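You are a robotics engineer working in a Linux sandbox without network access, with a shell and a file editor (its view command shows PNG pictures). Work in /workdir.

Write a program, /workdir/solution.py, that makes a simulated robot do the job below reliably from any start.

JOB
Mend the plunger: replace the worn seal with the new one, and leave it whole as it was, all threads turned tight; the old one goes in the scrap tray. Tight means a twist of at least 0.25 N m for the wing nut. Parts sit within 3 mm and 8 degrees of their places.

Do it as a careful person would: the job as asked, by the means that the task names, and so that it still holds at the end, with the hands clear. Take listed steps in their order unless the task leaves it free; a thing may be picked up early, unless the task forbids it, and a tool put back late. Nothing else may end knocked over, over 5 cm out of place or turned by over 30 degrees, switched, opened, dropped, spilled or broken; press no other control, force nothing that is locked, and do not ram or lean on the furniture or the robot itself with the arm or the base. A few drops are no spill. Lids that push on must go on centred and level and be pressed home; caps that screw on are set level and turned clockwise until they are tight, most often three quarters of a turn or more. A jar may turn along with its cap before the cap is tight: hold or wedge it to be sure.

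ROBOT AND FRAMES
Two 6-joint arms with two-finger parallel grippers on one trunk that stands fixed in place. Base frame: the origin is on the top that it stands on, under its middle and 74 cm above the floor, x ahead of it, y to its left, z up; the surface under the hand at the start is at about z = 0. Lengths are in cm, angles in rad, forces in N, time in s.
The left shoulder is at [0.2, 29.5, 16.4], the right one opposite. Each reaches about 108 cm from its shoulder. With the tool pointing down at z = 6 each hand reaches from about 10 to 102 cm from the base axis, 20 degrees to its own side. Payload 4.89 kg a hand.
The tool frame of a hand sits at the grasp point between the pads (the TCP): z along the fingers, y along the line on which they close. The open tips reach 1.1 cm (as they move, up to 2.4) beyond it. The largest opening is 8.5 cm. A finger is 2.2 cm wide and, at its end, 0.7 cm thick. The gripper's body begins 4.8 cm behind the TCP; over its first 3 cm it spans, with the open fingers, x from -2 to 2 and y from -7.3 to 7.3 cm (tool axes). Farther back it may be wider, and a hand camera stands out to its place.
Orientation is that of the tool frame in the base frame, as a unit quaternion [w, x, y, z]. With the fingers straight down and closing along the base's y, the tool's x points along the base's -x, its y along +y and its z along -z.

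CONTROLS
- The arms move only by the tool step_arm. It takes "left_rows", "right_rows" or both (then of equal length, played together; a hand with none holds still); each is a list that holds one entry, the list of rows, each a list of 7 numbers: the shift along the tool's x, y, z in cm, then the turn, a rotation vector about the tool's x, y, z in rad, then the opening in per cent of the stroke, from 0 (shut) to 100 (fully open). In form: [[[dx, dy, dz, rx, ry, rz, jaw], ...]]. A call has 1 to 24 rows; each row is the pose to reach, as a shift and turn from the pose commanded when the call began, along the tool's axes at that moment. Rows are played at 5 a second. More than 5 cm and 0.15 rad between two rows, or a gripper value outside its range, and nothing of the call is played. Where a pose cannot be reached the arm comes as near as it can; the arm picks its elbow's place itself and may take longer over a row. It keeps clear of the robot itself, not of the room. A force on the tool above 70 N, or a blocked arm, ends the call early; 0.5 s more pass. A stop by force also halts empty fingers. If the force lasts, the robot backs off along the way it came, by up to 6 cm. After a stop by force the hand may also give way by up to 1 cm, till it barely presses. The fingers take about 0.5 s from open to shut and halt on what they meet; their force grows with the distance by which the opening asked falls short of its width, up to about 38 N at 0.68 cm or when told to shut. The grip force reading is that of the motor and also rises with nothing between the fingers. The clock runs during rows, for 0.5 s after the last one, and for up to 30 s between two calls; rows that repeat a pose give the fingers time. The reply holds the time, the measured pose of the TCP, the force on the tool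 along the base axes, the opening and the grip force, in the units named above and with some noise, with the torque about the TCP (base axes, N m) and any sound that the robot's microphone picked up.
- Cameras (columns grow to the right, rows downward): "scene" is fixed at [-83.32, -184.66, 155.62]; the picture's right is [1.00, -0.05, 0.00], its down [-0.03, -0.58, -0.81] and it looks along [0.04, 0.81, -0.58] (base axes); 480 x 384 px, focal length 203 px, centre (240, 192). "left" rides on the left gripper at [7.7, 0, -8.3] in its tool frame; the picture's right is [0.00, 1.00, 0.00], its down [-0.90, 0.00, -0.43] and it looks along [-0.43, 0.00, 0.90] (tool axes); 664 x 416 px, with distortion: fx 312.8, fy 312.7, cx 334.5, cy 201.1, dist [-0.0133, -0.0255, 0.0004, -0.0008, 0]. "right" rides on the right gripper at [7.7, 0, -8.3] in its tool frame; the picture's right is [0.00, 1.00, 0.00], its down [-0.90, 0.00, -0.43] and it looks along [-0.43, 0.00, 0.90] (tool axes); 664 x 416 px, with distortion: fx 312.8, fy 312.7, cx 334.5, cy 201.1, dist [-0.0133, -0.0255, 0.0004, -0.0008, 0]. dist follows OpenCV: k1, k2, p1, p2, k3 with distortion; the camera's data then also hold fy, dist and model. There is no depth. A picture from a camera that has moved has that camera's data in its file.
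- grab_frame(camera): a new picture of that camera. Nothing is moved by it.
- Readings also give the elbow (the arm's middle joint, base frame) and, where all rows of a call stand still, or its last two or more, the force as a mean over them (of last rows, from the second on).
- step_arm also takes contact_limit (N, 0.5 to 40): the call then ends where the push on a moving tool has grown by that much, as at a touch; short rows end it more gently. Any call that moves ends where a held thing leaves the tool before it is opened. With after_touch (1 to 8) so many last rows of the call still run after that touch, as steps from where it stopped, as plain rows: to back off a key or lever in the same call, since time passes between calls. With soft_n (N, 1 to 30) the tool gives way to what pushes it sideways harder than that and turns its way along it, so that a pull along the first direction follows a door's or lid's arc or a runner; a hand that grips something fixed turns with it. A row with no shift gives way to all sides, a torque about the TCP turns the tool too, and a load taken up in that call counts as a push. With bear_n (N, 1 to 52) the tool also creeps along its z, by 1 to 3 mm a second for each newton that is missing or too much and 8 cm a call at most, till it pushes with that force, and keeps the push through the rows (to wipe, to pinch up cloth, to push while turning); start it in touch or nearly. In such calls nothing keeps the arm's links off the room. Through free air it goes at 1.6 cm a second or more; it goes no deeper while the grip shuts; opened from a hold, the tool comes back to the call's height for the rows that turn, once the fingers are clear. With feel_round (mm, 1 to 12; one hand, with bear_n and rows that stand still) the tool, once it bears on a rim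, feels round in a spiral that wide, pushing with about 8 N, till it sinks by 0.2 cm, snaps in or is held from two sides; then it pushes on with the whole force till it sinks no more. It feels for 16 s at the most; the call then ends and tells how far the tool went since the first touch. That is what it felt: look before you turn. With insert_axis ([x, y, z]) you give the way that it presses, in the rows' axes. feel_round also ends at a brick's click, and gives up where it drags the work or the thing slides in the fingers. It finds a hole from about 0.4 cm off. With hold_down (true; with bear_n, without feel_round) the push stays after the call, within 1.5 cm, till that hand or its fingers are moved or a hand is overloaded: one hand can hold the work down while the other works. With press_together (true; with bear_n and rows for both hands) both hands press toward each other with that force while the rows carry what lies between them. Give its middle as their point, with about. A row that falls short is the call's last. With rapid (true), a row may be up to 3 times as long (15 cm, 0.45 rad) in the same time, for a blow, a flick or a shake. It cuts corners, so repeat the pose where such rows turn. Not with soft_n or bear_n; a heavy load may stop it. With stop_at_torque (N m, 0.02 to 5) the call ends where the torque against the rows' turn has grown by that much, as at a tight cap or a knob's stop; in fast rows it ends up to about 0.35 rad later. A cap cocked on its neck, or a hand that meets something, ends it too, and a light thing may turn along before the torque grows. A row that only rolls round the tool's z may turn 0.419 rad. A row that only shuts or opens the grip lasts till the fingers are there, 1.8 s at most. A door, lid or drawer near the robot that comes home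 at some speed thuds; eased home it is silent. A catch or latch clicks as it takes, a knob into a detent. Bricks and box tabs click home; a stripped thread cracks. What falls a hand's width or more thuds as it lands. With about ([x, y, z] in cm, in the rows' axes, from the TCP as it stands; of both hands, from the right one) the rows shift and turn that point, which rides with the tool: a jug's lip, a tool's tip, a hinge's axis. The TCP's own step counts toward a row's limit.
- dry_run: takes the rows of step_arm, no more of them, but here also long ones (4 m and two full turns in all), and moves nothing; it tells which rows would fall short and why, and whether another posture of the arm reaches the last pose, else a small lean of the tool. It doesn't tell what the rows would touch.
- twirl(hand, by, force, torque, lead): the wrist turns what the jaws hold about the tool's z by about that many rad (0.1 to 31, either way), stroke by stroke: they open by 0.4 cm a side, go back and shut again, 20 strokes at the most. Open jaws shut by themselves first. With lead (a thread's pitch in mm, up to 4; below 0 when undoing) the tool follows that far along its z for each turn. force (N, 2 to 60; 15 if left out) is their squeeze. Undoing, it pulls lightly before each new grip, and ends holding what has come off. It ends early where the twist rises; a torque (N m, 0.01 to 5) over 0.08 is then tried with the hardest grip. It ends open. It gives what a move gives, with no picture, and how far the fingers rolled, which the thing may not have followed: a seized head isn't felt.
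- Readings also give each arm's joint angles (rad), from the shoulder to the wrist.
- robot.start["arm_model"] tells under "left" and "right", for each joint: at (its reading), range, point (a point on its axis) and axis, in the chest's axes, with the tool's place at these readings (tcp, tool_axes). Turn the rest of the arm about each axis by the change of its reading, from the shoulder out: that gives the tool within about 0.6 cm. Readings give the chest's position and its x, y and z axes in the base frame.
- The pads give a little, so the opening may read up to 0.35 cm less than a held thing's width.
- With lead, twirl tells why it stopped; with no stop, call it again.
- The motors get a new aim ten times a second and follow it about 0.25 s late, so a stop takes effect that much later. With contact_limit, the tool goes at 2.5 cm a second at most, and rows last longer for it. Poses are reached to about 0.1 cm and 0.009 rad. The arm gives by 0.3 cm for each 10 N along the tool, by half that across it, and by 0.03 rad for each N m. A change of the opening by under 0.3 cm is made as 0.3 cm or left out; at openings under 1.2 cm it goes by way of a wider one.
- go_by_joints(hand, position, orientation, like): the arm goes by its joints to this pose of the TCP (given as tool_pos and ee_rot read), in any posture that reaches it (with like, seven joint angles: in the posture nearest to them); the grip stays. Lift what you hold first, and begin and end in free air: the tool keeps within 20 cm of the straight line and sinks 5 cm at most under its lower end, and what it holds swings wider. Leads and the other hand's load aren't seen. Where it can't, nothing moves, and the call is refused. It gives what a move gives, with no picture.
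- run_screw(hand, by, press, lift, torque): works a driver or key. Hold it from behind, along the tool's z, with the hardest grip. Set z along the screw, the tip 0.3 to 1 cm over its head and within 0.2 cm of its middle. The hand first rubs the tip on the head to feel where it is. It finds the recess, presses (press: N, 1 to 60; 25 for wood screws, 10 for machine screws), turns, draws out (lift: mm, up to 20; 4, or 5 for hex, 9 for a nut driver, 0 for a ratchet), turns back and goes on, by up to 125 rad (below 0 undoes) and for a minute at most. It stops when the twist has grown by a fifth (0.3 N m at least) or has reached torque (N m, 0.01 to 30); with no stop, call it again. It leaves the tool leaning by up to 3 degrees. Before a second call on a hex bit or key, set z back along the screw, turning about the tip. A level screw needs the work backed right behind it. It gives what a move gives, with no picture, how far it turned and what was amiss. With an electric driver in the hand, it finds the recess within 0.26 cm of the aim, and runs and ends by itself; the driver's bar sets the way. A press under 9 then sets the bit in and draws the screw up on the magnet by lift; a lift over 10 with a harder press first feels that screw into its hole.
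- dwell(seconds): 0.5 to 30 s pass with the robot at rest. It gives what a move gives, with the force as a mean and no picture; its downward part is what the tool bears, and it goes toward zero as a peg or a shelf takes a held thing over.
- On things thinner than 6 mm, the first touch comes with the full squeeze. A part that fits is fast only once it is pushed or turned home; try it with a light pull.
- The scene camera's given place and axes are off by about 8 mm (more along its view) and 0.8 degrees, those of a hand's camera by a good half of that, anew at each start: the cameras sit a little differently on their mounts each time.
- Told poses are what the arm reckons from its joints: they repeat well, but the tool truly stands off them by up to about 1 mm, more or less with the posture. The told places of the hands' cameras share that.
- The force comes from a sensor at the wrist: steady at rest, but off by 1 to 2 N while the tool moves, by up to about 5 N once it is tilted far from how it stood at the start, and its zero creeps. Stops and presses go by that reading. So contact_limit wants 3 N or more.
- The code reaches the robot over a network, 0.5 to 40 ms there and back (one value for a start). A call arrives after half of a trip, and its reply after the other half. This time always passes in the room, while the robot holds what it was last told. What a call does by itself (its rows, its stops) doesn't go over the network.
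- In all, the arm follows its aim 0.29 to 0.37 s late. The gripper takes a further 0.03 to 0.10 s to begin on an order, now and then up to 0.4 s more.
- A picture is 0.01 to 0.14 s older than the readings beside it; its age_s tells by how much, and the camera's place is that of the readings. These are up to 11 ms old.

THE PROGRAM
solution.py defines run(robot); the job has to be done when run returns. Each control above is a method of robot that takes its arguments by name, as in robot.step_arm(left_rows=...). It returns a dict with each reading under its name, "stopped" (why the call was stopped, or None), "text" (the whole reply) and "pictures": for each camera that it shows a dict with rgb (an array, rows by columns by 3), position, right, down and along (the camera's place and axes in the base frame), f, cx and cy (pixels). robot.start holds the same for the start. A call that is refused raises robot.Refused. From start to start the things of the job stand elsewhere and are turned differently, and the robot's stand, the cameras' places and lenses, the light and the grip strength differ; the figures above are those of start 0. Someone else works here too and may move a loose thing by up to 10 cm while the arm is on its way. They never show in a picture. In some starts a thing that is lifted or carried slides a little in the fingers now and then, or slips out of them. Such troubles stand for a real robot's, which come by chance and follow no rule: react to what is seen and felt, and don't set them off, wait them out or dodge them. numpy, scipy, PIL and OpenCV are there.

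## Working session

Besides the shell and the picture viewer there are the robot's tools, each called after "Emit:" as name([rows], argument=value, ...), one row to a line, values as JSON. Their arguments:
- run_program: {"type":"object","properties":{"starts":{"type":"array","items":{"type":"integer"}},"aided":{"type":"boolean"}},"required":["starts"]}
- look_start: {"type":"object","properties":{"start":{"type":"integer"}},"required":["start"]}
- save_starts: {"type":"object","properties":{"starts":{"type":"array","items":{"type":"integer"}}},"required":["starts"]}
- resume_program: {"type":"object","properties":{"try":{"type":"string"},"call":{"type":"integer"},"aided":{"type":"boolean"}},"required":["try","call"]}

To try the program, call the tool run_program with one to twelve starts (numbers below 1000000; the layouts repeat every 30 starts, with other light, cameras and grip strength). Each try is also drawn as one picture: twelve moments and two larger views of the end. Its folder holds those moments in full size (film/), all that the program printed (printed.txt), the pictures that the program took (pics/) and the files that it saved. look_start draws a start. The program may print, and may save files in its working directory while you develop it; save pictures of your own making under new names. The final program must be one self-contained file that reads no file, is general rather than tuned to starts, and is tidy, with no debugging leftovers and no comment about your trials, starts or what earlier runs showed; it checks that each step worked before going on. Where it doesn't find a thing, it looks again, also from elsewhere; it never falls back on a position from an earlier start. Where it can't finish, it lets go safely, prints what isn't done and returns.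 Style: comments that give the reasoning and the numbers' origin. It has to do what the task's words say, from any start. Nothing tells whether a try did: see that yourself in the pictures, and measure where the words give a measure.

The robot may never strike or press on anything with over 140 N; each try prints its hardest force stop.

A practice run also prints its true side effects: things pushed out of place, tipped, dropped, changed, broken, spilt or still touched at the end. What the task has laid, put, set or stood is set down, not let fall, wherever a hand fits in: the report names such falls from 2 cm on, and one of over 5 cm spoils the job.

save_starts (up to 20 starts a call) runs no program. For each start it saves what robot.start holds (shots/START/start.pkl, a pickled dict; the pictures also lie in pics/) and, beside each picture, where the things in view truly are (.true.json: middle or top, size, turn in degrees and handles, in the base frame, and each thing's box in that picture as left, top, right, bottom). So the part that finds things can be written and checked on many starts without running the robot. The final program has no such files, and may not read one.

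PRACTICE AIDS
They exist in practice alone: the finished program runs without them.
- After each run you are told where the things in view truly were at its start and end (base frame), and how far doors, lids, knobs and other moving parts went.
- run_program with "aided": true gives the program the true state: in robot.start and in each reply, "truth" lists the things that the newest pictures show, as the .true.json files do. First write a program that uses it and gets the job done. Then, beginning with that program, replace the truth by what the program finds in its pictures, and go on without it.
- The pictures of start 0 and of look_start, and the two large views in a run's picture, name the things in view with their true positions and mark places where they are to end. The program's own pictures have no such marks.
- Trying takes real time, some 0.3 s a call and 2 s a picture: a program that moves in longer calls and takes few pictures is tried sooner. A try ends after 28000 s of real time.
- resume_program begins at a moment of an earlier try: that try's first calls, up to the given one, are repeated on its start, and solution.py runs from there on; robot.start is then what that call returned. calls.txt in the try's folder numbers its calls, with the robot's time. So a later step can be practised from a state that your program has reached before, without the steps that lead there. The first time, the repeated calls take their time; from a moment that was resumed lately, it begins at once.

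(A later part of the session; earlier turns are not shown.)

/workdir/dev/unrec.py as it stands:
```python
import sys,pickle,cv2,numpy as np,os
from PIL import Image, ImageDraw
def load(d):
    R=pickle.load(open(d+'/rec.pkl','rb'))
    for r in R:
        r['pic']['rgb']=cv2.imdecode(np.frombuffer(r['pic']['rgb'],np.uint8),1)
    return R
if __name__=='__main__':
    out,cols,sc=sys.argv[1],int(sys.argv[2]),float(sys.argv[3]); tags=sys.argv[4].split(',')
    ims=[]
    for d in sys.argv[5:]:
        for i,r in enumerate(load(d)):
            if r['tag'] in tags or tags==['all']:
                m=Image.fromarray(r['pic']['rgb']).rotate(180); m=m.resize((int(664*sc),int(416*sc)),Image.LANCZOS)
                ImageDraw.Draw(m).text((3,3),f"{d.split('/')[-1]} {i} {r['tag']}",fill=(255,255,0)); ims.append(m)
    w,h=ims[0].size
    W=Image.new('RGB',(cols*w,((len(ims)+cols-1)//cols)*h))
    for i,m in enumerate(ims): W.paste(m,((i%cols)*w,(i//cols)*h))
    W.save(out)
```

```bash
cd /workdir; cat dev/wrap.py dev/build.sh dev/sum.sh dev/h.py; ls dev data runs | head -200
```

```text
# ======== development wrapper (not part of the final program)
import pickle, traceback, time as _time
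np.set_printoptions(precision=2, suppress=True, linewidth=200)
LOG = open('log.txt', 'w'); REC = []; STATE = dict(truth={}, n=0, t=0, tag=[], now={}, dry=0)
def log(*a): print(f"[{STATE['n']} {STATE['t']:.0f}]", *a, file=LOG, flush=True)
def true_name(job, part):
    return {'lower seal': 'worn seal', 'upper seal': 'seal', 'spacer': 'brass spacer'}.get(part.name, part.name)
class Spy:
    def __init__(s, robot): s.r, s.start, s.Refused = robot, robot.start, robot.Refused
    def __getattr__(s, name):
        def call(**kw):
            try: out = getattr(s.r, name)(**kw)
            except s.Refused as e: log('  REFUSED', name, str(e)[:150]); STATE['n'] += 1; raise
            STATE['n'] += 1; STATE['t'] = out.get('time', STATE['t']); STATE['last'] = out
            if name == 'dry_run':
                if 'fall short' in out['text']: log('  dry:', out['text'][:150].replace('\n', ' '))
            elif name != 'grab_frame':
                extra = [l for l in out['text'].split('\n') if l and not l.startswith(('left', 'right', 'chest', 'head', 'time', 'stopped'))]
                if 'feel_round' in kw: log('  FEELROUND', kw['feel_round'], kw.get('insert_axis'), out['right_tool_pos'])
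                if out['stopped'] or extra: log('  stop:', (out['stopped'] or '').replace('stopped in ', '').replace('(right hand): the force on the tool changed by as much as was asked', 'touch').split(';')[0][:70], out['right_tool_pos'], out['right_contact_force'], 'gap', out['right_finger_gap'], *extra)
                print(STATE['n'], STATE['t'], STATE['tag'][-1:], out['right_tool_pos'], out.get('right_mean force', out['right_contact_force']), out['right_wrist_torque'], out['right_finger_gap'], out['right_finger_force'], file=CALLS, flush=True)
            for t in out.get('truth') or []:
                if 'centre' in t:
                    old = STATE['truth'].get(t['name']); j = STATE.get('job')
                    if name == 'grab_frame' and old and j and np.linalg.norm(np.subtract(old['centre'], t['centre'])) > .4 and (t['name'] in ('leaflet', 'scrap tray')):
                        log('  MOVED', t['name'], old['centre'], '->', t['centre'], old['yaw'], t['yaw'], t['tilt'])
                    STATE['truth'][t['name']] = t
            return out
        return call
CALLS = open('calls_dev.txt', 'w')
def traced(name):
    f = getattr(Job, name)
    def g(s, *a, **k):
        STATE['tag'].append(name); lab = ' '.join(x.name for x in a if isinstance(x, Part)) or (s.hold.part.name if s.hold else '')
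        log(name, lab)
        try:
            out = f(s, *a, **k)
            if out is False: log(name, '-> False')
            return out
        except Trouble as e:
            if not getattr(e, 'told', 0): log('TROUBLE in', name, e, s.arm.position); e.told = 1
            raise
        finally: STATE['tag'].pop()
    setattr(Job, name, g)
for _n in 'park_left survey calibrate undo_nut lay_down take_off scrap pick_up put_on start_nut do_up_nut tighten search recover find_on_rod inspect back_off give_up'.split():
    traced(_n)
_look = Job.look
def look(s):
    v = _look(s); out = STATE['last']; p = dict(out['pictures']['right']); p['rgb'] = cv2.imencode('.png', p['rgb'])[1].tobytes()
    REC.append(dict(tag=STATE['tag'][-1] if STATE['tag'] else '', n=STATE['n'], pic=p, pos=s.arm.position, rot=s.arm.axes, gap=s.arm.gap, truth=out.get('truth'), mount=s.mount, rod=s.rod,
                    held=s.hold and s.hold.part.name, stack=[q.name for q in s.stack], places={q.name: (q.place, q.axes) for q in s.parts}, tray=s.tray, black=s.black_below,
                    leaflet=s.leaflet and (s.leaflet.normals, s.leaflet.offsets)))
    STATE['now'] = {t['name']: t for t in out.get('truth') or [] if 'centre' in t}
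    return v
Job.look = look
_see = Job.see_part
def see_part(s, view, part):
    was = None if part.place is None else part.spot
    ok = _see(s, view, part); t = STATE['truth'].get(true_name(s, part))
    note = 'SHIFTED' if ok and was is not None and flat_distance(was, part.spot) > 1 else 'TOPPLED' if ok and part.tilt > .1 else ''
    m = Fit(view, part.shape, part.place, part.axes).match if ok else 0
    log('  see', part.name, ok, *((part.spot, 'tilt %.0f m %.2f' % (np.degrees(part.tilt), m)) if ok else ()), note, f'pic {len(REC) - 1}',
        *(('err', (part.spot - t['centre'])[:2], 'true tilt', t['tilt']) if t and ok else ('true', t and (t['centre'], t['tilt']))))
    return ok
Job.see_part = see_part
_appr = Job.approach
def approach(s, *a, **k):
    c = _appr(s, *a, **k); p = c and c.pose; log('  approach', p and (p.p, float(round(p.yaw, 2)), float(round(p.lean, 2)), float(round(c.opening, 1))), 'LEAN' if p and abs(p.lean) > .1 else ''); return c
Job.approach = approach
_cal = Job.get_bearings
def get_bearings(s):
    _cal(s); log('  mount', s.mount * (1, 1, 1, 57, 57, 57), 'rod', s.rod, 'worn', s.worn.name, 'black %.2f' % s.black_below, 'leaflet', s.leaflet is not None)
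Job.get_bearings = get_bearings
_close = Job.close_on
def close_on(s, part, foot, point, width):
    ok = _close(s, part, foot, point, width)
    if ok and abs(width - part.width) > .01: log('  NOTE odd grip', width, s.arm.gap)
    if not ok: log('  close failed', part.name, s.arm.gap)
    return ok
Job.close_on = close_on
_ti = Job.tighten
def tighten(s):
    log('  NOTE nut height before tighten', round(STATE.get('nh', 0), 2)); _ti(s)
Job.tighten = tighten
_st = Job.stroke
def stroke(s, *a, **k):
    r = _st(s, *a, **k); STATE['nh'] = s.nut_height; return r
Job.stroke = stroke
_init = Job.__init__
def init(s, robot): _init(s, robot); STATE['job'] = s
Job.__init__ = init
_run = run
def run(robot):
    try: _run(Spy(robot)); log('END', STATE['job'].undone())
    except Exception as e:
        log('FAIL', traceback.format_exc()[-900:]); print('FAIL', repr(e)[:100])
        try: STATE['job'].look(); log(STATE['now'])
        except Exception: pass
    pickle.dump(REC, open('rec.pkl', 'wb'))
cd /workdir; cat src/a_geom.py src/b_eyes.py src/c_arm.py src/d_job.py > src/final.py; cat src/final.py dev/wrap.py > solution.py; python -c "import ast;ast.parse(open('solution.py').read())"
# summary of the last batch's logs
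cd /workdir; N=${1:-$(ls -d runs/* | tail -1 | sed 's/runs\/\([0-9]*\)_.*/\1/')}
for d in $(ls -d runs/${N}_* | sort -t t -k3 -n); do echo "== $d"; mkdir -p data/${d#runs/}; cp $d/rec.pkl $d/log.txt data/${d#runs/}/ 2>/dev/null; grep -E "MOVED|SHIFTED|TOPPLED|TROUBLE|REFUSED|LEAN|FEELROUND|False|FAIL|Error|END|None|failed|recover|dry:|since|sound|heard|NOTE" $d/log.txt | cut -c1-${2:-160} | awk '!(/dry:/ && c++>1)' | head -${3:-20}; done; date
import sys,time; sys.path.insert(0,'dev')
exec(open('src/final.py').read())
from unrec import load
np.set_printoptions(precision=2,suppress=True,linewidth=200)
SH={'lower seal':SEAL,'upper seal':SEAL,'new seal':SEAL,'spacer':SPACER,'follower':FOLLOWER,'wing nut':NUT}
TN={'lower seal':'worn seal','upper seal':'seal','spacer':'brass spacer'}
def V(r,m=None):
    v=View(r['pic'],r['mount'] if m is None else m); v.hand=(r['pos'],r['rot'],r['gap']); return v
def crop(r,v,centre,h,size,fits=(),cols=((0,255,255),(255,0,255))):
    u0=v.project(np.array(centre,float)).astype(int)-h; k=size/2/h
    im=cv2.copyMakeBorder(r['pic']['rgb'],400,400,400,400,0)[u0[1]+400:u0[1]+400+2*h,u0[0]+400:u0[0]+400+2*h]
    im=cv2.resize(im,(size,size),interpolation=cv2.INTER_CUBIC)
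    for f,c in zip(fits,cols):
        for p in (v.project(f.points+f.place)-u0+.5)*k-.5: cv2.circle(im,tuple(np.round(p).astype(int)),1,c,-1)
    return im[::-1,::-1].copy()
def sheet(T,cols,out='m.png'):
    T=T+[T[0]*0]*(-len(T)%cols); cv2.imwrite(out,np.vstack([np.hstack(T[i:i+cols]) for i in range(0,len(T),cols)])[...,::-1])
class Fake:
    class Refused(Exception): pass
    start=dict(right_tool_pos=[30,-5,20.5],right_ee_rot=[0,0,1,0],right_finger_gap=8.5,left_tool_pos=[56,4,34],left_ee_rot=[0,0,1,0],left_finger_gap=8.5)
def truths(R):
    T={}
    for r in R:
        for t in r['truth'] or []:
            if 'centre' in t: T.setdefault(t['name'],t)
    return T
def job_of(r):
    j=Job(Fake()); j.mount=r['mount']; j.rod=r['rod']; j.tray=r['tray']; j.worn=j.stack[0]; j.black_below=r.get('black')
    if r['leaflet']: j.leaflet=Block(*r['leaflet'],(0,0))
    j.stack=[p for p in j.parts if p.name in r['stack']]
    for p in j.parts:
        q=r['places'][p.name]
        if isinstance(q,tuple): p.place,p.axes=q
        else: p.place=q
    j.by={p.name:p for p in j.parts}
    return j
data:
017_start1
017_start14
017_start28
017_start3
017_start4
017_start9
021_start1
021_start14
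021_start18
021_start19
021_start23
021_start28
021_start4
021_start7
026_start14
026_start18
026_start19
026_start23
026_start24
026_start28
026_start4
026_start7
c0
c1
c10
c11
c12
c13
c14
c15
c16
c17
c18
c19
c2
c20
c21
c22
c23
c24
c25
c26
c27
c28
c29
c3
c4
c5
c6
c7
c8
c9
r0a

dev:
build.sh
c1.py
e1.py
e10.py
e11.py
e12.py
e13.py
e14.py
e2.py
e3.py
e4.py
e5.py
e6.py
e7.py
e8.py
e9.py
h.py
last.sh
lib0.py
mont.py
sum.sh
t1.py
t10.py
t11.py
t12.py
t13.py
t14.py
t15.py
t16.py
t17.py
t2.py
t3.py
t4.py
t5.py
t6.py
t7.py
t8.py
t9.py
unrec.py
v0.py
wrap.py

runs:
002_start1
004_start3
005_start3
006_start3
007_start3
008_start3
009_start3
010_start3
011_start3
012_start3
013_start0
013_start1
013_start19
013_start2
013_start20
013_start4
014_start10
014_start11
014_start12
014_start13
014_start14
014_start15
014_start3
014_start5
014_start6
014_start7
014_start8
014_start9
015_start16
015_start17
015_start18
015_start21
015_start22
015_start23
015_start24
015_start25
015_start26
015_start27
015_start28
015_start29
016_start0
017_start1
017_start14
017_start28
017_start3
017_start4
017_start9
018_start4
019_start4
020_start4
021_start1
021_start14
021_start18
021_start19
021_start23
021_start28
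021_start4
021_start7
022_start7
023_start1
024_start14
025_start28
026_start14
026_start18
026_start19
026_start23
026_start24
026_start28
026_start4
026_start7
```

```bash
cd /workdir; grep -n "def tighten" -A32 old/src_v1/d_job.py; grep -n "def nudge" -A14 old/src_v1/c_arm.py; cat runs/026_start4/log.txt | cut -c1-200 | head -80
```

```text
487:    def tighten(self):
488-        """The hub slips in the pads at about 0.3 N m, so for the last bit the fingers' edges push the wings."""
489-        for _ in range(6):
490-            if not self.see_wings(self.look(), self.nut.seat):
491-                raise Trouble("the wing nut is not down on the follower")
492-            self.arm.opening = PUSHING
493-            for yaw in self.sweeps(self.yaws(self.rod, self.nut.heading - 0.4, np.pi), -1.4):
494-                pose = Pose(self.rod + (self.nut.seat + 0.5 + tip(PUSHING)) * Z, yaw)
495-                if self.travel(pose.at_height(OVER_ROD), [pose, pose._replace(yaw=yaw - 1.4)]):
496-                    break
497-            else:
498-                raise Trouble("the hand has no room to tighten the wing nut")
499-            self.arm.move(pose.raised(2.8))
500-            twist = 0.0
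501-            if not self.arm.feel(pose, 0.3):
502-                zero = self.arm.twist
503-                self.arm.nudge(angle=-0.9, rate=0.05, stop_at_torque=0.12)
504-                while twist < TIGHT and self.arm.pose.yaw > yaw - 1.4:
505-                    self.arm.nudge(angle=-0.025)
506-                    twist = self.arm.twist - zero
507-                self.arm.nudge(angle=0.3)
508-            self.arm.resync()
509-            self.arm.move(self.arm.pose.at_height(OVER_ROD), speed=2.0)
510-            if twist >= TIGHT:
511-                return
512-        raise Trouble("the wing nut did not get tight")
513-
514-    # ---- the scrap tray
515-
516-    def scrap(self):
517-        part = self.held
518-        for _ in range(6):
519-            middle, heading = self.tray
139:    def nudge(self, shift=(0, 0, 0), angle=0.0, rate=0.3, **options):
140-        """A shift, or a roll about the upright tool, from the commanded pose alone, for use under load."""
141-        n = max(1, int(np.ceil(abs(angle) / rate)))
142-        step = np.r_[np.array(shift) @ self.aim_axes, 0, 0, -angle] / n
143-        rows = [[*map(float, step * min(i + 1, n)), self.jaw] for i in range(n + 3)]
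144-        self.reading = self.robot.step_arm(**{f"{self.side}_rows": [rows]}, **options)
145-        self.pose = Pose(self.pose.p + shift, self.pose.yaw + angle, self.pose.lean)
146-        self.aim_axes = self.aim_axes @ turn(-Z * angle)
147-        if self.reading["stopped"]:
148-            self.resync()
149-        return bool(self.reading["stopped"])
150-
[0 0] park_left 
[7 17] survey 
[12 25] calibrate 
[29 54]   see new seal True [ 20.65 -26.98   0.  ] tilt 0 m 0.88  pic 6 err [-0.05  0.02] true tilt 0
[29 54]   mount [ 0.07 -0.55 -0.59 -0.14  0.23  0.26] rod [14.92 -1.91  0.  ] worn lower seal black 0.43 leaflet True
[29 54] undo_nut 
[32 54]   approach (array([14.92, -1.91, 15.44]), -1.58, 0.0, 7.5) 
[90 194] lay_down wing nut
[93 200]   approach (array([ 24.02, -13.48,   2.65]), 0.79, -0.0, 3.9) 
[95 205]   stop: row 5 touch [24.03, -13.43, 3.06] [-0.7, 0.6, -0.2] gap 2.24
[97 208] take_off follower
[100 212]   approach (array([14.92, -1.91, 13.97]), 1.05, 0.0, 4.6) 
[105 222]   stop: row 8 (right hand): the held thing left the tool [14.91, -1.91, 16.09] [-1.2, 0.7, -1.2] gap 1.96
[105 222] TROUBLE in take_off the follower slipped out [14.91 -1.91 16.09]
[105 222] back_off 
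[107 225] recover follower
[112 232]   see follower True [11.24 17.34  0.4 ] tilt 107 m 0.58 TOPPLED pic 8 err [-3.86 19.34] true tilt 0
[112 232] take_off upper seal
[115 242]   approach (array([14.92, -1.91, 12.22]), 0.79, 0.0, 6.8) 
[121 258] lay_down upper seal
[124 264]   approach (array([19.53, 10.53,  2.44]), 0.79, -0.0, 6.8) 
[126 269]   stop: row 9 touch [19.52, 10.55, 2.45] [-0.9, 0.4, -1.5] gap 5.2
[128 273] take_off spacer
[131 277]   approach (array([14.92, -1.91, 10.7 ]), 0.52, 0.0, 5.7) 
[137 295] lay_down spacer
[140 300]   approach (array([24.03, -1.47,  3.72]), 0.79, -0.0, 5.7) 
[142 305]   stop: row 9 touch [24.06, -1.48, 3.71] [-0.7, 0.4, -3.2] gap 4.04
[144 309] take_off lower seal
[147 313]   approach (array([14.92, -1.91,  9.22]), 0.52, 0.0, 6.8) 
[152 327]   stop: row 20 touch [14.89, -1.94, 14.35] [-0.6, 0.5, -1.1] gap 5.16
[153 337]   FEELROUND 3.0 [0, 0, -1] [14.87, -1.99, 20.82]
[153 337]   stop:  [14.87, -1.99, 20.82] [-1.4, 0.0, -1.8] gap 5.16 the right tool went since the first touch: [-0.01, -0.06, 6.46]
[153 337] scrap lower seal
[153 337]   approach None 
[157 355]   approach (array([ 5.77, 18.1 ,  3.66]), 0.0, -0.25, 6.2) LEAN
[161 363]   stop: row 10 touch [5.36, 18.76, 3.53] [-0.2, 0.1, 0.6] gap 5.12
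[163 367] pick_up new seal
[164 367]   dry: right hand would fall short: row 5, 6 (row 5: the arm would meet the robot's body; short by 2.8 cm and 0.0 rad; no clear posture reaches the last pose
[165 367]   dry: right hand would fall short: row 5, 6 (row 5: the arm would meet the robot's body; short by 2.8 cm and 0.0 rad; no clear posture reaches the last pose
[166 367]   dry: right hand would fall short: row 5, 6 (row 5: the arm would meet the robot's body; short by 2.1 cm and 0.0 rad; no clear posture reaches the last pose
[167 367]   dry: right hand would fall short: row 5, 6 (row 5: the arm would meet the robot's body; short by 1.2 cm and 0.0 rad; no clear posture reaches the last pose
[168 367]   dry: right hand would fall short: row 6 (row 6: the arm would meet the robot's body; short by 4.1 cm and 0.0 rad; no clear posture reaches the last pose fr
[169 367]   dry: right hand would fall short: row 6 (row 6: the arm would meet the robot's body; short by 4.1 cm and 0.0 rad; no clear posture reaches the last pose fr
[170 367]   dry: right hand would fall short: row 6 (row 6: the arm would meet the robot's body; short by 4.1 cm and 0.0 rad; no clear posture reaches the last pose fr
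[171 367]   dry: right hand would fall short: row 6 (row 6: the arm would meet the robot's body; short by 4.1 cm and 0.0 rad; no clear posture reaches the last pose fr
[172 367]   dry: right hand would fall short: row 5 (row 5: the arm would meet the robot's body; short by 4.1 cm and 0.0 rad; no clear posture reaches the last pose fr
[173 367]   dry: right hand would fall short: row 6 (row 6: the arm would meet the robot's body; short by 4.1 cm and 0.0 rad; no clear posture reaches the last pose fr
[174 367]   dry: right hand would fall short: row 5 (row 5: the arm would meet the robot's body; short by 4.1 cm and 0.0 rad; no clear posture reaches the last pose fr
[175 367]   dry: right hand would fall short: row 6 (row 6: the arm would meet the robot's body; short by 4.1 cm and 0.0 rad; no clear posture reaches the last pose fr
[176 367]   dry: right hand would fall short: row 5 (row 5: the arm would meet the robot's body; short by 4.1 cm and 0.0 rad; no clear posture reaches the last pose fr
[177 367]   dry: right hand would fall short: row 6 (row 6: the arm would meet the robot's body; short by 4.1 cm and 0.0 rad; no clear posture reaches the last pose fr
[178 367]   dry: right hand would fall short: row 5 (row 5: the arm would meet the robot's body; short by 4.1 cm and 0.0 rad; no clear posture reaches the last pose fr
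[179 367]   dry: right hand would fall short: row 6 (row 6: the arm would meet the robot's body; short by 4.1 cm and 0.0 rad; no clear posture reaches the last pose fr
[180 367]   dry: right hand would fall short: row 5 (row 5: the arm would meet the robot's body; short by 4.1 cm and 0.0 rad; no clear posture reaches the last pose fr
[181 367]   dry: right hand would fall short: row 6 (row 6: the arm would meet the robot's body; short by 4.1 cm and 0.0 rad; no clear posture reaches the last pose fr
[182 367]   dry: right hand would fall short: row 5 (row 5: the arm would meet the robot's body; short by 4.1 cm and 0.0 rad; no clear posture reaches the last pose fr
[183 367]   dry: right hand would fall short: row 7 (row 7: the arm would meet the robot's body; short by 4.1 cm and 0.0 rad; no clear posture reaches the last pose fr
[184 367]   dry: right hand would fall short: row 6 (row 6: the arm would meet the robot's body; short by 4.1 cm and 0.0 rad; no clear posture reaches the last pose fr
[185 367]   dry: right hand would fall short: row 7 (row 7: the arm would meet the robot's body; short by 4.1 cm and 0.0 rad; no clear posture reaches the last pose fr
[189 386]   approach (array([ 21.01, -26.98,   2.58]), 0.0, -0.25, 6.8) LEAN
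[190 386]   see new seal True [ 20.63 -26.91   0.  ] tilt 0 m 0.88  pic 10 err [-0.07  0.09] true tilt 0
[194 394] lay_down new seal
[199 405]   approach (array([24.19, 19.82,  2.61]), 1.05, -0.25, 6.8) LEAN
[201 411]   stop: row 9 touch [24.21, 19.86, 2.67] [-0.6, 0.1, 0.4] gap 5.2
[203 414] pick_up new seal
[205 420]   approach (array([24.04, 19.52,  2.62]), 1.05, 0.0, 6.8) 
[206 420]   see new seal True [23.95 19.64  0.  ] tilt 0 m 0.78  pic 11 err [-0.15  0.14] true tilt 0
[210 429] put_on new seal
[213 435]   approach (array([14.92, -1.91,  9.28]), 0.52, 0.0, 6.8) 
[218 451]   stop: row 16 touch [14.96, -1.87, 9.24] [-0.7, 0.3, 0.0] gap 5.16
[220 455] pick_up spacer
[223 460]   approach (array([24.02, -1.51,  3.7 ]), 0.79, 0.0, 5.7) 
[224 460]   see spacer True [23.93 -1.46  0.  ] tilt 0 m 0.87  pic 12 err [-0.07  0.14] true tilt 0
[228 469] put_on spacer
[231 474]   approach (array([14.9 , -1.92, 10.73]), 0.52, 0.0, 5.7) 
[234 480]   stop: row 9 touch [14.87, -1.9, 17.41] [-0.8, 0.3, -2.9] gap 4.04
[235 494]   FEELROUND 5.0 [0, 0, 1] [14.93, -2.1, 10.71]
[235 494]   stop: row 3 (right hand): it sank and bears again, or is held from two sides [14.93, -2.1, 10.71] [0.2, 2.6, -4.1] gap 4.04 the right tool went since the first touch: [0.01, -0.16, -0.03]
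[236 496]   stop: row 5 touch [14.93, -2.07, 10.72] [-0.6, 0.8, -3.3] gap 4.04
[238 500] pick_up upper seal
```

```bash
cd /workdir; cat runs/026_start18/log.txt | cut -c1-220 | head -120; cat dev/t17.py
```

```text
[0 0] park_left 
[7 17] survey 
[12 24] calibrate 
[29 52]   see new seal True [20.71  2.42  0.  ] tilt 0 m 0.87  pic 6 err [-0.19  0.12] true tilt 0
[29 52]   mount [ 0.33 -0.08  0.36 -0.12  0.3   0.32] rod [29.92  3.07  0.  ] worn lower seal black 0.46 leaflet True
[29 52] undo_nut 
[32 52]   approach (array([29.92,  3.07, 15.44]), -1.57, 0.0, 7.5) 
[90 194] lay_down wing nut
[93 199]   approach (array([ 29.98, -10.52,   2.67]), 0.79, -0.0, 3.9) 
[95 205]   stop: row 9 touch [29.98, -10.57, 2.71] [0.2, -0.1, 0.4] gap 2.28
[97 208] take_off follower
[100 212]   approach (array([29.92,  3.07, 13.97]), 0.79, 0.0, 4.6) 
[105 226] lay_down follower
[108 231]   approach (array([26.99, 16.49,  3.79]), 0.79, 0.0, 4.6) 
[110 236]   stop: row 9 touch [26.99, 16.51, 3.82] [-0.5, -0.9, -0.2] gap 3.0
[112 240] take_off upper seal
[115 244]   approach (array([29.92,  3.07, 12.22]), 0.79, 0.0, 6.8) 
[120 255]   stop: row 9 touch [29.91, 3.1, 14.07] [-0.2, -1.1, -2.1] gap 5.2
[121 264]   FEELROUND 3.0 [0, 0, -1] [29.83, 3.02, 20.8]
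[121 264]   stop:  [29.83, 3.02, 20.8] [-1.0, -0.9, -1.5] gap 5.2 the right tool went since the first touch: [-0.08, -0.08, 6.73]
[121 264] lay_down upper seal
[124 269]   approach (array([19.49, -9.01,  2.4 ]), 0.79, 0.0, 6.8) 
[126 275]   stop: row 9 touch [19.53, -8.94, 2.41] [-0.6, 0.2, 0.3] gap 5.2
[128 278] take_off spacer
[131 283]   approach (array([29.92,  3.07, 10.7 ]), 0.79, 0.0, 5.7) 
[137 301] lay_down spacer
[140 306]   approach (array([16.49, 11.98,  3.73]), 1.05, -0.0, 5.7) 
[142 312]   stop: row 10 touch [16.51, 11.94, 3.75] [-0.5, -0.5, -2.5] gap 4.08
[144 315] take_off lower seal
[147 320]   approach (array([29.92,  3.07,  9.22]), 1.05, 0.0, 6.8) 
[153 339] scrap lower seal
[156 346]   approach (array([26.58, 38.3 ,  3.03]), 0.26, 0.0, 6.2) 
[160 354]   stop: row 10 touch [26.72, 38.51, 3.11] [-0.5, -0.5, 0.6] gap 5.16
[162 357] pick_up new seal
[165 366]   approach (array([20.71,  2.42,  2.62]), 0.52, 0.0, 6.8) 
[166 366]   see new seal True [20.78  2.35  0.  ] tilt 0 m 0.76  pic 9 err [-0.12  0.05] true tilt 0
[170 376] put_on new seal
[173 381]   approach (array([29.93,  3.08,  9.24]), 0.79, 0.0, 6.8) 
[178 396]   stop: row 15 touch [29.94, 3.09, 9.25] [-0.5, -0.1, 0.7] gap 5.12
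[180 400] pick_up spacer
[183 406]   approach (array([16.52, 11.97,  3.7 ]), 1.05, 0.0, 5.7) 
[184 406]   see spacer True [16.45 12.07  0.  ] tilt 0 m 0.86  pic 10 err [-0.05  0.07] true tilt 0
[188 415] put_on spacer
[191 420]   approach (array([29.93,  3.08, 10.67]), 1.05, 0.0, 5.7) 
[196 435]   stop: row 15 touch [29.98, 3.03, 10.66] [-0.2, 0.2, -2.9] gap 4.08
[198 439] pick_up upper seal
[201 447]   approach (array([19.54, -8.93,  2.42]), 0.79, 0.0, 6.8) 
[202 447]   see upper seal True [19.47 -8.91  0.  ] tilt 0 m 0.76  pic 11 err [-0.13  0.09] true tilt 0
[206 456] put_on upper seal
[209 462]   approach (array([29.89,  3.04, 12.26]), 0.79, 0.0, 6.8) 
[214 475]   stop: row 14 touch [29.93, 3.07, 12.2] [-0.9, -0.2, 1.1] gap 5.16
[216 479] pick_up follower
[219 484]   approach (array([27.  , 16.52,  3.77]), 0.79, 0.0, 4.6) 
[220 484]   see follower True [26.95 16.56  0.  ] tilt 0 m 0.80  pic 12 err [-0.05  0.06] true tilt 0
[224 493] put_on follower
[227 498]   approach (array([29.92,  3.07, 13.96]), 0.79, 0.0, 4.6) 
[232 511]   stop: row 15 touch [29.96, 3.06, 13.92] [-0.7, -0.7, -0.1] gap 3.0
[234 514] pick_up wing nut
[237 519]   approach (array([ 29.99, -10.54,   2.64]), 0.78, 0.0, 3.9) 
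[238 519]   see wing nut True [ 29.93 -10.42  -0.  ] tilt 0 m 0.73  pic 13 err [-0.07  0.18] true tilt 0
[240 522]   approach (array([ 29.93, -10.42,   2.64]), 1.28, 0.0, 3.9) 
[241 522]   see wing nut True [ 29.95 -10.4   -0.  ] tilt 0 m 0.77  pic 14 err [-0.05  0.2 ] true tilt 0
[245 531]   stop: row 5 (right hand): the held thing left the tool [29.89, -10.35, 6.63] [-0.4, 0.0, -1.0] gap 1.24
[245 531] TROUBLE in pick_up the right arm did not get to [ 29.9 -10.4   6.6] [ 29.89 -10.35   6.63]
[245 531] back_off wing nut
[245 531] recover wing nut
[250 540]   see wing nut True [ 33.25 -11.15  -0.  ] tilt 119 m 0.65 TOPPLED pic 15 err [-0.15  0.05] true tilt 119
[250 540] pick_up wing nut
[253 550]   approach (array([ 34.03, -11.18,   2.46]), -0.04, -0.5, 7.2) LEAN
[254 550]   see wing nut True [ 33.36 -11.15  -0.  ] tilt 119 m 0.68 TOPPLED pic 16 err [-0.04  0.05] true tilt 119
[257 558]   NOTE odd grip 5.6 5.6
[258 560] lay_down wing nut
[263 570]   approach (array([17.99,  1.92,  3.09]), 1.57, 0.65, 7.2) LEAN
[265 576]   stop: row 10 touch [18.06, 1.93, 3.1] [-0.8, -1.6, -3.0] gap 5.6
[267 579] pick_up wing nut
[270 586]   approach (array([17.97,  3.  ,  2.8 ]), 0.01, -0.25, 3.9) LEAN
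[271 586]   see wing nut True [17.93  5.   -0.  ] tilt 119 m 0.68 SHIFTED pic 17 err [0.03 0.  ] true tilt 119
[274 594]   approach (array([17.87,  6.07,  2.43]), -1.52, 0.65, 7.2) LEAN
[275 594]   see wing nut True [17.88  4.82 -0.  ] tilt 119 m 0.60 TOPPLED pic 18 err [-0.02 -0.18] true tilt 119
[278 601]   NOTE odd grip 5.6 5.6
[279 603] lay_down wing nut
[280 603]   dry: right hand would fall short: row 5 (row 5: the arm would meet the robot's body; short by 3.4 cm and 0.0 rad; no clear posture reaches the last pose fr
[285 616]   approach (array([18.  ,  4.59,  2.82]), 1.57, -1.0, 7.2) LEAN
[287 622]   stop: row 11 touch [18.02, 4.59, 2.73] [-2.0, 3.3, 2.4] gap 5.6
[289 626] pick_up wing nut
[293 635]   approach (array([18.03,  3.  ,  2.64]), -0.26, 0.0, 3.9) 
[294 635]   see wing nut True [18.12  4.01  0.  ] tilt 0 m 0.75 SHIFTED pic 19 err [-0.08  0.01] true tilt 0
[296 638]   approach (array([18.12,  4.01,  2.64]), -0.28, 0.0, 3.9) 
[297 638]   see wing nut True [18.12  4.04  0.  ] tilt 0 m 0.74  pic 20 err [-0.08  0.04] true tilt 0
[301 647] start_nut wing nut
[305 658]   approach (array([29.92,  3.09, 15.44]), 2.09, 0.0, 3.9) 
[308 663]   stop: row 6 touch [29.91, 3.1, 16.55] [-0.4, -0.4, -1.2] gap 2.2
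[313 674] do_up_nut 
[318 684]   approach (array([29.92,  3.07, 16.4 ]), 2.36, 0.0, 7.5) 
[363 805]   stop: row 18 (right hand): the torque grew by the amount asked [29.98, 2.99, 15.4] [-0.9, -0.4, -0.1] gap 2.28
[365 808]   NOTE nut height before tighten 12.8
[365 808] tighten 
[370 817]   approach (array([29.92,  3.07, 15.61]), 1.96, 0.0, 3.6) 
[372 821]   REFUSED step_arm the rows must be a list of 1 to 24 entries
[373 821] back_off 
[375 824] do_up_nut 
[375 824]   NOTE nut height before tighten 12.8
[375 824] tighten 
[378 824]   approach (array([29.92,  3.07, 15.61]), 1.94, 0.0, 3.6) 
[380 828]   REFUSED step_arm the rows must be a list of 1 to 24 entries
[381 828] back_off 
[383 832] do_up_nut 
[383 832]   NOTE nut height before tighten 12.8
[383 832] tighten 
[386 832]   approach (array([29.92,  3.07, 15.61]), 1.94, 0.0, 3.6) 
[388 836]   REFUSED step_arm the rows must be a list of 1 to 24 entries
[389 836] back_off 
[391 839] do_up_nut 
[391 839]   NOTE nut height before tighten 12.8
[391 839] tighten 
[394 839]   approach (array([29.92,  3.07, 15.61]), 1.94, 0.0, 3.6) 
[396 843]   REFUSED step_arm the rows must be a list of 1 to 24 entries
[397 843] give_up 
[397 843] back_off 
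[400 849] END ['the wing nut is not tightened', 'the last look is lacking']
exec(open('dev/h.py').read())
def line(im,v,u0,k,P,c):
    q=(v.project(P)-u0+.5)*k-.5; cv2.polylines(im,[np.round(q).astype(np.int32)],False,c,1)
def box(im,v,u0,k,lo,hi,c):
    P=grid(*zip(lo,hi))
    for i in range(8):
        for b in (1,2,4):
            if not i&b: line(im,v,u0,k,np.linspace(P[i],P[i|b],6),c)
T=[]
for d,idx in [('021_start28',4),('021_start28',5),('021_start4',5),('021_start19',6)]:
    R=load('data/'+d); r=R[idx]; v=V(r,R[-1]['mount']); h=150; size=420; k=size/2/h
    u0=v.project(np.array([4.,0,6])).astype(int)-h
    im=cv2.copyMakeBorder(r['pic']['rgb'],400,400,400,400,0)[u0[1]+400:u0[1]+400+2*h,u0[0]+400:u0[0]+400+2*h]
    im=cv2.resize(im,(size,size),interpolation=cv2.INTER_CUBIC); im=(255*(im/255)**.55).astype(np.uint8)
    box(im,v,u0,k,(0,-2.5,9),(7.9,2.5,12.2),(0,255,255))
    for z,c in ((0,(255,0,255)),(4,(255,255,0))): line(im,v,u0,k,circle(40)*5.6+z*Z,c)
    T.append(im[::-1,::-1].copy())
sheet(T,4)
```

```bash
cd /workdir; grep -v "dry:" runs/026_start24/log.txt | cut -c1-200 | grep -B3 -A12 "left the tool" | head -80; grep -h "left the tool" runs/0*/log.txt | cut -c1-200
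```

```text
[185 412]   approach (array([ 11.98, -11.94,   3.7 ]), 0.79, 0.0, 5.7) 
[186 412]   see spacer True [ 12.   -11.96   0.  ] tilt 0 m 0.93  pic 10 err [0.1  0.14] true tilt 0
[190 420] put_on spacer
[192 422]   stop: row 6 (right hand): the held thing left the tool [11.95, -12.05, 17.78] [0.0, -0.1, -0.6] gap 3.12
[192 422] TROUBLE in put_on the right arm did not get to [ 12.  -12.   20.5] [ 11.95 -12.05  17.78]
[192 422] back_off spacer
[192 422] recover spacer
[197 429]   see spacer True [ 12.09 -12.15   0.  ] tilt 0 m 0.96  pic 11 err [-0.01  0.05] true tilt 0
[197 429] pick_up spacer
[200 438]   approach (array([ 12.09, -12.15,   3.7 ]), 0.52, 0.0, 5.7) 
[201 438]   see spacer True [ 12.12 -12.04   0.  ] tilt 0 m 0.93  pic 12 err [0.02 0.16] true tilt 0
[205 447] put_on spacer
[208 453]   approach (array([ 30.07, -11.87,  10.69]), 0.52, 0.0, 5.7) 
[213 469]   stop: row 16 touch [30.05, -11.85, 10.7] [0.1, 0.2, -2.7] gap 4.08
[215 473] pick_up upper seal
[218 481]   approach (array([18.01,  0.01,  2.42]), 0.79, 0.0, 6.8) 
--
[251 551] pick_up wing nut
[254 555]   approach (array([30.02,  1.52,  2.64]), 0.78, 0.0, 3.9) 
[255 555]   see wing nut True [30.11  1.63 -0.  ] tilt 0 m 0.77  pic 15 err [0.01 0.13] true tilt 0
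[259 565]   stop: row 5 (right hand): the held thing left the tool [30.07, 1.61, 6.63] [-0.2, 0.1, -0.3] gap 1.23
[259 565] TROUBLE in pick_up the right arm did not get to [30.1  1.7  6.6] [30.07  1.61  6.63]
[259 565] back_off wing nut
[259 565] recover wing nut
[264 572]   see wing nut True [30.1   1.59 -0.  ] tilt 0 m 0.73  pic 16 err [0.   0.09] true tilt 0
[264 572] pick_up wing nut
[267 584]   approach (array([30.1 ,  1.59,  2.64]), 0.38, 0.0, 3.9) 
[268 584]   see wing nut True [30.13  1.62 -0.  ] tilt 0 m 0.76  pic 17 err [0.03 0.12] true tilt 0
[272 593] start_nut wing nut
[275 600]   approach (array([ 30.04, -11.92,  15.45]), 1.83, 0.0, 3.9) 
[278 606]   stop: row 7 touch [29.98, -11.91, 16.44] [-0.6, -0.2, 1.0] gap 2.19
[283 617] do_up_nut 
[288 628]   approach (array([ 30.03, -11.89,  16.4 ]), 2.09, 0.0, 7.5) 
[415 782]   stop: row 3 (right hand): the held thing left the tool; the comman [24.98, -12.13, 15.86] [0.2, -1.3, 0.5] gap 4.63
[453 836]   stop: row 4 (right hand): the held thing left the tool; the comman [24.92, -12.08, 15.85] [-1.2, 0.2, 1.8] gap 4.61
[496 896]   stop: row 2 (right hand): the held thing left the tool; the comman [24.99, -12.05, 15.83] [0.3, -1.3, 1.0] gap 4.61
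[537 953]   stop: row 3 (right hand): the held thing left the tool; the comman [24.98, -12.08, 15.84] [0.2, 0.3, 1.5] gap 4.63
[262 519]   stop: row 5 (right hand): the held thing left the tool; the comman [17.9, 7.34, 16.17] [-0.1, -0.3, -0.7] gap 1.25
[105 224]   stop: row 8 (right hand): the held thing left the tool; the comman [21.11, 22.56, 7.87] [-1.0, 0.8, 0.1] gap 2.0
[245 531]   stop: row 5 (right hand): the held thing left the tool [29.89, -10.35, 6.63] [-0.4, 0.0, -1.0] gap 1.24
[192 422]   stop: row 6 (right hand): the held thing left the tool [11.95, -12.05, 17.78] [0.0, -0.1, -0.6] gap 3.12
[259 565]   stop: row 5 (right hand): the held thing left the tool [30.07, 1.61, 6.63] [-0.2, 0.1, -0.3] gap 1.23
[105 222]   stop: row 8 (right hand): the held thing left the tool [14.91, -1.91, 16.09] [-1.2, 0.7, -1.2] gap 1.96
```

```bash
cd /workdir; grep -v "dry:" runs/026_start28/log.txt | cut -c1-200 | sed -n 1,90p; cat dev/t13.py; cat dev/t4.py
```

```text
[0 0] park_left 
[7 17] survey 
[12 25] calibrate 
[29 53]   see new seal True [10.25 -2.79  0.  ] tilt 0 m 0.84  pic 6 err [0.15 0.11] true tilt 0
[29 53]   mount [-0.05  0.67  0.76 -0.25 -0.27  0.08] rod [20.05 -1.99  0.  ] worn lower seal black 0.33 leaflet True
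[29 53] undo_nut 
[32 53]   approach (array([20.05, -1.99, 15.44]), -1.58, 0.0, 7.5) 
[90 186] lay_down wing nut
[93 192]   approach (array([31.49,  4.49,  2.72]), 1.05, 0.0, 3.9) 
[95 197]   stop: row 8 touch [31.47, 4.53, 2.72] [0.5, -0.3, 1.1] gap 2.27
[97 200] take_off follower
[100 204]   approach (array([20.05, -1.99, 13.97]), 1.05, 0.0, 4.6) 
[105 217] lay_down follower
[108 222]   approach (array([19.49, 11.99,  3.83]), 1.05, -0.0, 4.6) 
[110 228]   stop: row 9 touch [19.45, 11.98, 3.85] [0.0, 0.3, 1.2] gap 2.97
[112 232] take_off upper seal
[115 236]   approach (array([20.05, -1.99, 12.22]), 1.05, 0.0, 6.8) 
[121 252] lay_down upper seal
[124 257]   approach (array([ 22.51, -16.5 ,   2.45]), 0.52, -0.0, 6.8) 
[126 262]   stop: row 8 touch [22.54, -16.5, 2.47] [0.3, 0.0, 1.0] gap 5.14
[128 266] take_off spacer
[131 270]   approach (array([20.05, -1.99, 10.7 ]), 0.79, 0.0, 5.7) 
[137 287] lay_down spacer
[140 293]   approach (array([29.99, 14.99,  3.69]), 0.79, -0.0, 5.7) 
[142 298]   stop: row 9 touch [30.0, 14.95, 3.66] [0.3, -0.3, -2.0] gap 4.09
[144 302] take_off lower seal
[147 306]   approach (array([20.05, -1.99,  9.22]), 0.79, 0.0, 6.8) 
[154 327] scrap lower seal
[157 333]   approach (array([21.21, 32.  ,  3.01]), 0.39, -0.0, 6.2) 
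[161 341]   stop: row 10 touch [21.35, 31.9, 3.01] [0.4, -0.7, 0.8] gap 5.21
[163 345] pick_up new seal
[167 357]   approach (array([ 8.91, -4.72,  3.25]), -0.79, -0.5, 2.2) LEAN
[168 357]   see new seal True [10.16 -2.91  0.  ] tilt 0 m 0.85  pic 9 err [ 0.06 -0.01] true tilt 0
[171 364]   NOTE odd grip 0.5800000000000001 0.53
[172 365] lay_down new seal
[175 372]   approach (array([ 13.5 , -13.8 ,   3.26]), 0.52, -0.5, 2.2) LEAN
[177 377]   stop: row 8 touch [13.53, -13.81, 3.28] [0.4, 0.2, 0.3] gap 0.53
[179 380] pick_up new seal
[181 387]   approach (array([ 12.01, -12.01,   2.62]), 0.79, 0.0, 6.8) 
[182 387]   see new seal True [ 11.82 -12.08   0.  ] tilt 0 m 0.80  pic 10 err [0.02 0.02] true tilt 0
[186 396] put_on new seal
[189 401]   approach (array([20.05, -1.99,  9.21]), 0.79, 0.0, 6.8) 
[194 415]   stop: row 14 touch [20.13, -2.0, 9.21] [0.1, -0.8, 1.0] gap 5.21
[196 420] pick_up spacer
[199 425]   approach (array([29.72, 14.67,  3.65]), 0.79, 0.25, 5.7) LEAN
[200 425]   see spacer True [30.   14.94  0.  ] tilt 0 m 0.88  pic 11 err [0.1  0.04] true tilt 0
[204 433] lay_down spacer
[206 435]   approach (array([29.65, 14.65,  3.69]), 0.79, 0.25, 5.7) LEAN
[208 440]   stop: row 10 touch [29.59, 14.66, 3.69] [0.4, -1.1, -1.5] gap 4.09
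[210 444] pick_up spacer
[211 444]   approach (array([29.65, 14.71,  3.65]), 0.79, 0.25, 5.7) LEAN
[212 444]   see spacer True [29.92 14.97  0.  ] tilt 0 m 0.88  pic 12 err [ 0.02 -0.03] true tilt 0
[216 454] lay_down spacer
[218 455]   approach (array([29.76, 14.76,  3.65]), 0.79, 0.25, 5.7) LEAN
[220 461]   stop: row 9 touch [29.71, 14.77, 3.67] [0.4, -0.8, -2.3] gap 4.09
[222 464] pick_up spacer
[223 464]   approach (array([29.67, 14.72,  3.65]), 0.79, 0.25, 5.7) LEAN
[224 464]   see spacer True [29.93 15.02  0.  ] tilt 0 m 0.86  pic 13 err [0.03 0.02] true tilt 0
[228 474] lay_down spacer
[230 476]   approach (array([29.73, 14.73,  3.69]), 0.79, 0.25, 5.7) LEAN
[232 481]   stop: row 10 touch [29.68, 14.73, 3.67] [0.2, -0.9, -1.9] gap 4.09
[234 485] pick_up spacer
[235 485]   approach (array([29.66, 14.72,  3.65]), 0.79, 0.25, 5.7) LEAN
[236 485]   see spacer True [29.99 15.    0.  ] tilt 0 m 0.86  pic 14 err [ 0.09 -0.  ] true tilt 0
[240 495] lay_down spacer
[242 496]   approach (array([29.72, 14.73,  3.71]), 0.79, 0.25, 5.7) LEAN
[244 502]   stop: row 10 touch [29.73, 14.73, 3.71] [0.3, -0.9, -2.4] gap 4.09
[246 505] pick_up spacer
[247 505]   approach (array([29.72, 14.71,  3.65]), 0.79, 0.25, 5.7) LEAN
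[248 505]   see spacer True [30.01 15.    0.  ] tilt 0 m 0.87  pic 15 err [0.01 0.  ] true tilt 0
[252 515] lay_down spacer
[254 517]   approach (array([29.7, 14.7,  3.7]), 0.79, 0.25, 5.7) LEAN
[256 522]   stop: row 10 touch [29.72, 14.75, 3.69] [-0.3, -1.0, -2.6] gap 4.09
[258 526] pick_up spacer
[259 526]   approach (array([29.72, 14.76,  3.65]), 0.79, 0.25, 5.7) LEAN
[260 526]   see spacer True [30.08 15.04  0.  ] tilt 0 m 0.87  pic 16 err [0.08 0.04] true tilt 0
[264 536] lay_down spacer
[266 538]   approach (array([29.75, 14.75,  3.7 ]), 0.79, 0.25, 5.7) LEAN
[268 543]   stop: row 10 touch [29.78, 14.75, 3.72] [0.6, -0.8, -2.3] gap 4.09
[270 547] pick_up spacer
[271 547]   approach (array([29.74, 14.72,  3.65]), 0.79, 0.25, 5.7) LEAN
[272 547]   see spacer True [30.04 15.    0.  ] tilt 0 m 0.88  pic 17 err [0.04 0.  ] true tilt 0
[276 557] lay_down spacer
[278 558]   approach (array([29.7 , 14.71,  3.66]), 0.79, 0.25, 5.7) LEAN
[280 564]   stop: row 9 touch [29.73, 14.71, 3.66] [0.4, -1.1, -2.4] gap 4.09
[282 567] pick_up spacer
[283 567]   approach (array([29.75, 14.71,  3.65]), 0.79, 0.25, 5.7) LEAN
[284 567]   see spacer True [30.04 14.98  0.  ] tilt 0 m 0.88  pic 18 err [ 0.04 -0.02] true tilt 0
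[288 577] lay_down spacer
[290 578]   approach (array([29.74, 14.74,  3.62]), 0.79, 0.25, 5.7) LEAN
exec(open('dev/h.py').read())
for k in map(int,sys.argv[1:] or range(30)):
    T=truths(load(f'data/c{k}')); j=Job(Fake()); t0=time.time()
    j.rod=np.array([*T['follower']['centre'][:2],0]); L=T['leaflet']; lh=np.radians(L['yaw']+90)
    j.leaflet=leaflet_block(np.array(L['centre'])*(1,1,0)-turn(Z*lh)@X*9.65,lh)
    j.tray=(np.array(T['scrap tray']['centre'])*(1,1,0),np.radians(T['scrap tray']['yaw']))
    j.new.place=np.array(T['new seal']['centre'])*(1,1,0)
    j.arm.pose=Pose(j.rod+20.5*Z,0.5)
    j.stack=[]
    B=j.blocks(but=j.new)
    g=[(round(j.room([c.pose,c.pose.drawn_back(7)],j.skin(c.opening),B),1),c.pose.lean,round(c.opening,1),c.cost) for c in j.grips(j.new)]
    ok=[x for x in g if x[0]>.25]
    best=min(ok,key=lambda x:x[3]+3*max(0,1.5-x[0])+10*max(0,.7-x[0]),default=None)
    p=j.new; pose=grip_pose(p.place+1.15*Z,5.2,0.); j.hold=Hold(p,5.2,(p.place-pose.p)@pose.axes,pose.axes.T)
    sk=j.skin(6.2); B=j.blocks()
    tr=[j.room([q,q.raised(12)],sk,B) for q in [j.carry_pose(j.tray[0]+.4*Z,y,0.) for y in yaws_at(j.tray[0],j.tray[1],np.pi/6)]]
    j.hold=None; sw=len(j.sweeps(yaws_at(j.rod,np.pi/2,np.pi),np.pi)),len(j.sweeps(yaws_at(j.rod),-np.pi))
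    sp=[]
    for part in j.parts[4:0:-1]:
        for n,s in enumerate(j.free_spots()):
            if max(j.room([q],j.skin(6.8),j.blocks()) for q in [Pose(s+2.5*Z,y) for y in yaws_at(s)])>1.5: break
        part.place=s; sp.append((n,*map(float,s[:2]-j.rod[:2])))
    print(k,'new',len(ok),best and tuple(map(float,best[:3])),'tray %.1f/%d'%(max(tr),sum(np.array(tr)>.25)),[x[0] for x in sp],'%.0fs'%(time.time()-t0))
exec(open('dev/h.py').read())
for s in map(int,sys.argv[1:] or range(30)):
    R=load(f'data/c{s}'); T=truths(R); j=Job(Fake())
    t0=time.time()
    X0=np.array([*T['follower']['centre'][:2],0]); m=np.zeros(6); W=j.plunger_shape()
    j.leaflet_views=[V(R[0],m),V(R[1],m)]; j.place_leaflet(); f=find_plunger(V(R[1],m),W,j.blocks()); q0=f.match
    S=[]; rod=f.place
    for k,r in enumerate(R[2:7]):
        v=V(r,m); f=fit_plunger(v,W,rod,2.0 if k<1 else 1.2 if k<3 else .6)
        S.append((v,(f.place+11*Z-v.eye)@v.axes)); m,rod,bad=solve_mount(S)
    j.rod=rod; j.leaflet_views=[V(R[0],m),V(R[1],m)]; j.place_leaflet(); v=j.leaflet_views[1]; j.see_tray(v)
    w=[np.median([seal_warmth(q,rod+z*Z,np.eye(3)) for q,_ in S if flat_distance(q.eye,rod)>6]) for z in (6.6,9.8)]
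    j.worn=j.stack[0]; j.black_below=np.mean(w); t1=time.time()
    N=np.array(T['new seal']['centre'])*(1,1,0); out=[]
    for r in (R[1],R[7]):
        v=V(r,m); ok=j.see_part(v,j.new)
        if ok:
            fs=[fit_resting(v,SEAL,j.new.spot,1.8,t) for t in SEAL.rests]
            out.append('%s t%.1f w%.2f '%((j.new.spot-N)[:2],j.new.tilt,seal_warmth(v,j.new.place,j.new.axes))+' '.join('%.2f/%.0f'%(f.match,f.evidence) for f in fs))
        else: out.append('NONE')
    print(s,'P%.2f'%q0,np.round(w,2),' | '.join(out),'%.0fs'%(time.time()-t1),flush=True)
```

```bash
cd /workdir; grep -v "dry:" runs/026_start19/log.txt | cut -c1-200 | grep -A32 "pick_up upper seal" | head -50
```

```text
[221 512] pick_up upper seal
[224 524]   approach (array([24.01,  4.49,  2.42]), -0.52, 0.0, 6.8) 
[225 524]   see upper seal True [24.08  4.38  0.  ] tilt 0 m 0.80  pic 13 err [ 0.08 -0.12] true tilt 0
[229 533] put_on upper seal
[232 540]   approach (array([15.05,  2.93, 12.22]), 1.05, 0.0, 6.8) 
[239 562] TROUBLE in put_on the upper seal did not go down on its seat [15.06  2.96 20.48]
[239 562] back_off upper seal
[239 562] lay_down upper seal
[242 570]   approach (array([24.01,  4.5 ,  2.41]), -0.52, -0.0, 6.8) 
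[244 576]   stop: row 11 touch [23.98, 4.47, 2.12] [0.4, 0.1, 1.2] gap 5.08
[246 579] pick_up upper seal
[248 585]   approach (array([23.97,  4.48,  2.42]), -0.52, 0.0, 6.8) 
[249 585]   see upper seal True [24.03  4.42  0.  ] tilt 0 m 0.80  pic 14 err [ 0.13 -0.08] true tilt 0
[253 594] put_on upper seal
[256 601]   approach (array([15.05,  2.93, 12.25]), 0.79, 0.0, 6.8) 
[261 615]   stop: row 18 touch [15.11, 3.02, 12.0] [0.8, 0.4, 1.3] gap 5.08
[263 618] pick_up follower
[266 624]   approach (array([24.02, 14.94,  3.77]), 1.05, 0.0, 4.6) 
[267 624]   see follower True [24.11 14.92  0.  ] tilt 0 m 0.84  pic 15 err [ 0.01 -0.08] true tilt 0
[271 632] put_on follower
[274 638]   approach (array([15.04,  2.9 , 13.94]), 1.31, 0.0, 4.6) 
[279 650]   stop: row 14 touch [15.06, 2.95, 13.96] [0.9, 0.2, 1.1] gap 2.95
[281 654] pick_up wing nut
[284 658]   approach (array([ 14.98, -10.53,   2.64]), 1.05, 0.0, 3.9) 
[285 658]   see wing nut True [ 14.99 -10.64   0.  ] tilt 0 m 0.76  pic 16 err [ 0.09 -0.04] true tilt 0
[289 667] start_nut wing nut
[292 674]   approach (array([15.05,  2.93, 15.5 ]), 2.36, 0.0, 3.9) 
[295 680]   stop: row 7 touch [15.04, 2.94, 16.47] [0.5, 0.0, 1.0] gap 2.28
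[300 690] do_up_nut 
[305 700]   approach (array([15.05,  2.93, 16.4 ]), 2.39, 0.0, 7.5) 
[350 817]   stop: row 3 (right hand): the torque grew by the amount asked [15.03, 2.96, 15.53] [1.0, 1.1, 0.2] gap 2.28
[352 820]   NOTE nut height before tighten 12.88
[352 820] tighten 
[356 823]   approach (array([15.05,  2.93, 15.61]), 1.89, 0.0, 3.6) 
[358 827]   REFUSED step_arm the rows must be a list of 1 to 24 entries
[359 827] back_off 
[361 830] do_up_nut 
[361 830]   NOTE nut height before tighten 12.88
[361 830] tighten 
[364 830]   approach (array([15.05,  2.93, 15.61]), 1.88, 0.0, 3.6) 
[366 834]   REFUSED step_arm the rows must be a list of 1 to 24 entries
[367 834] back_off 
[369 837] do_up_nut 
```

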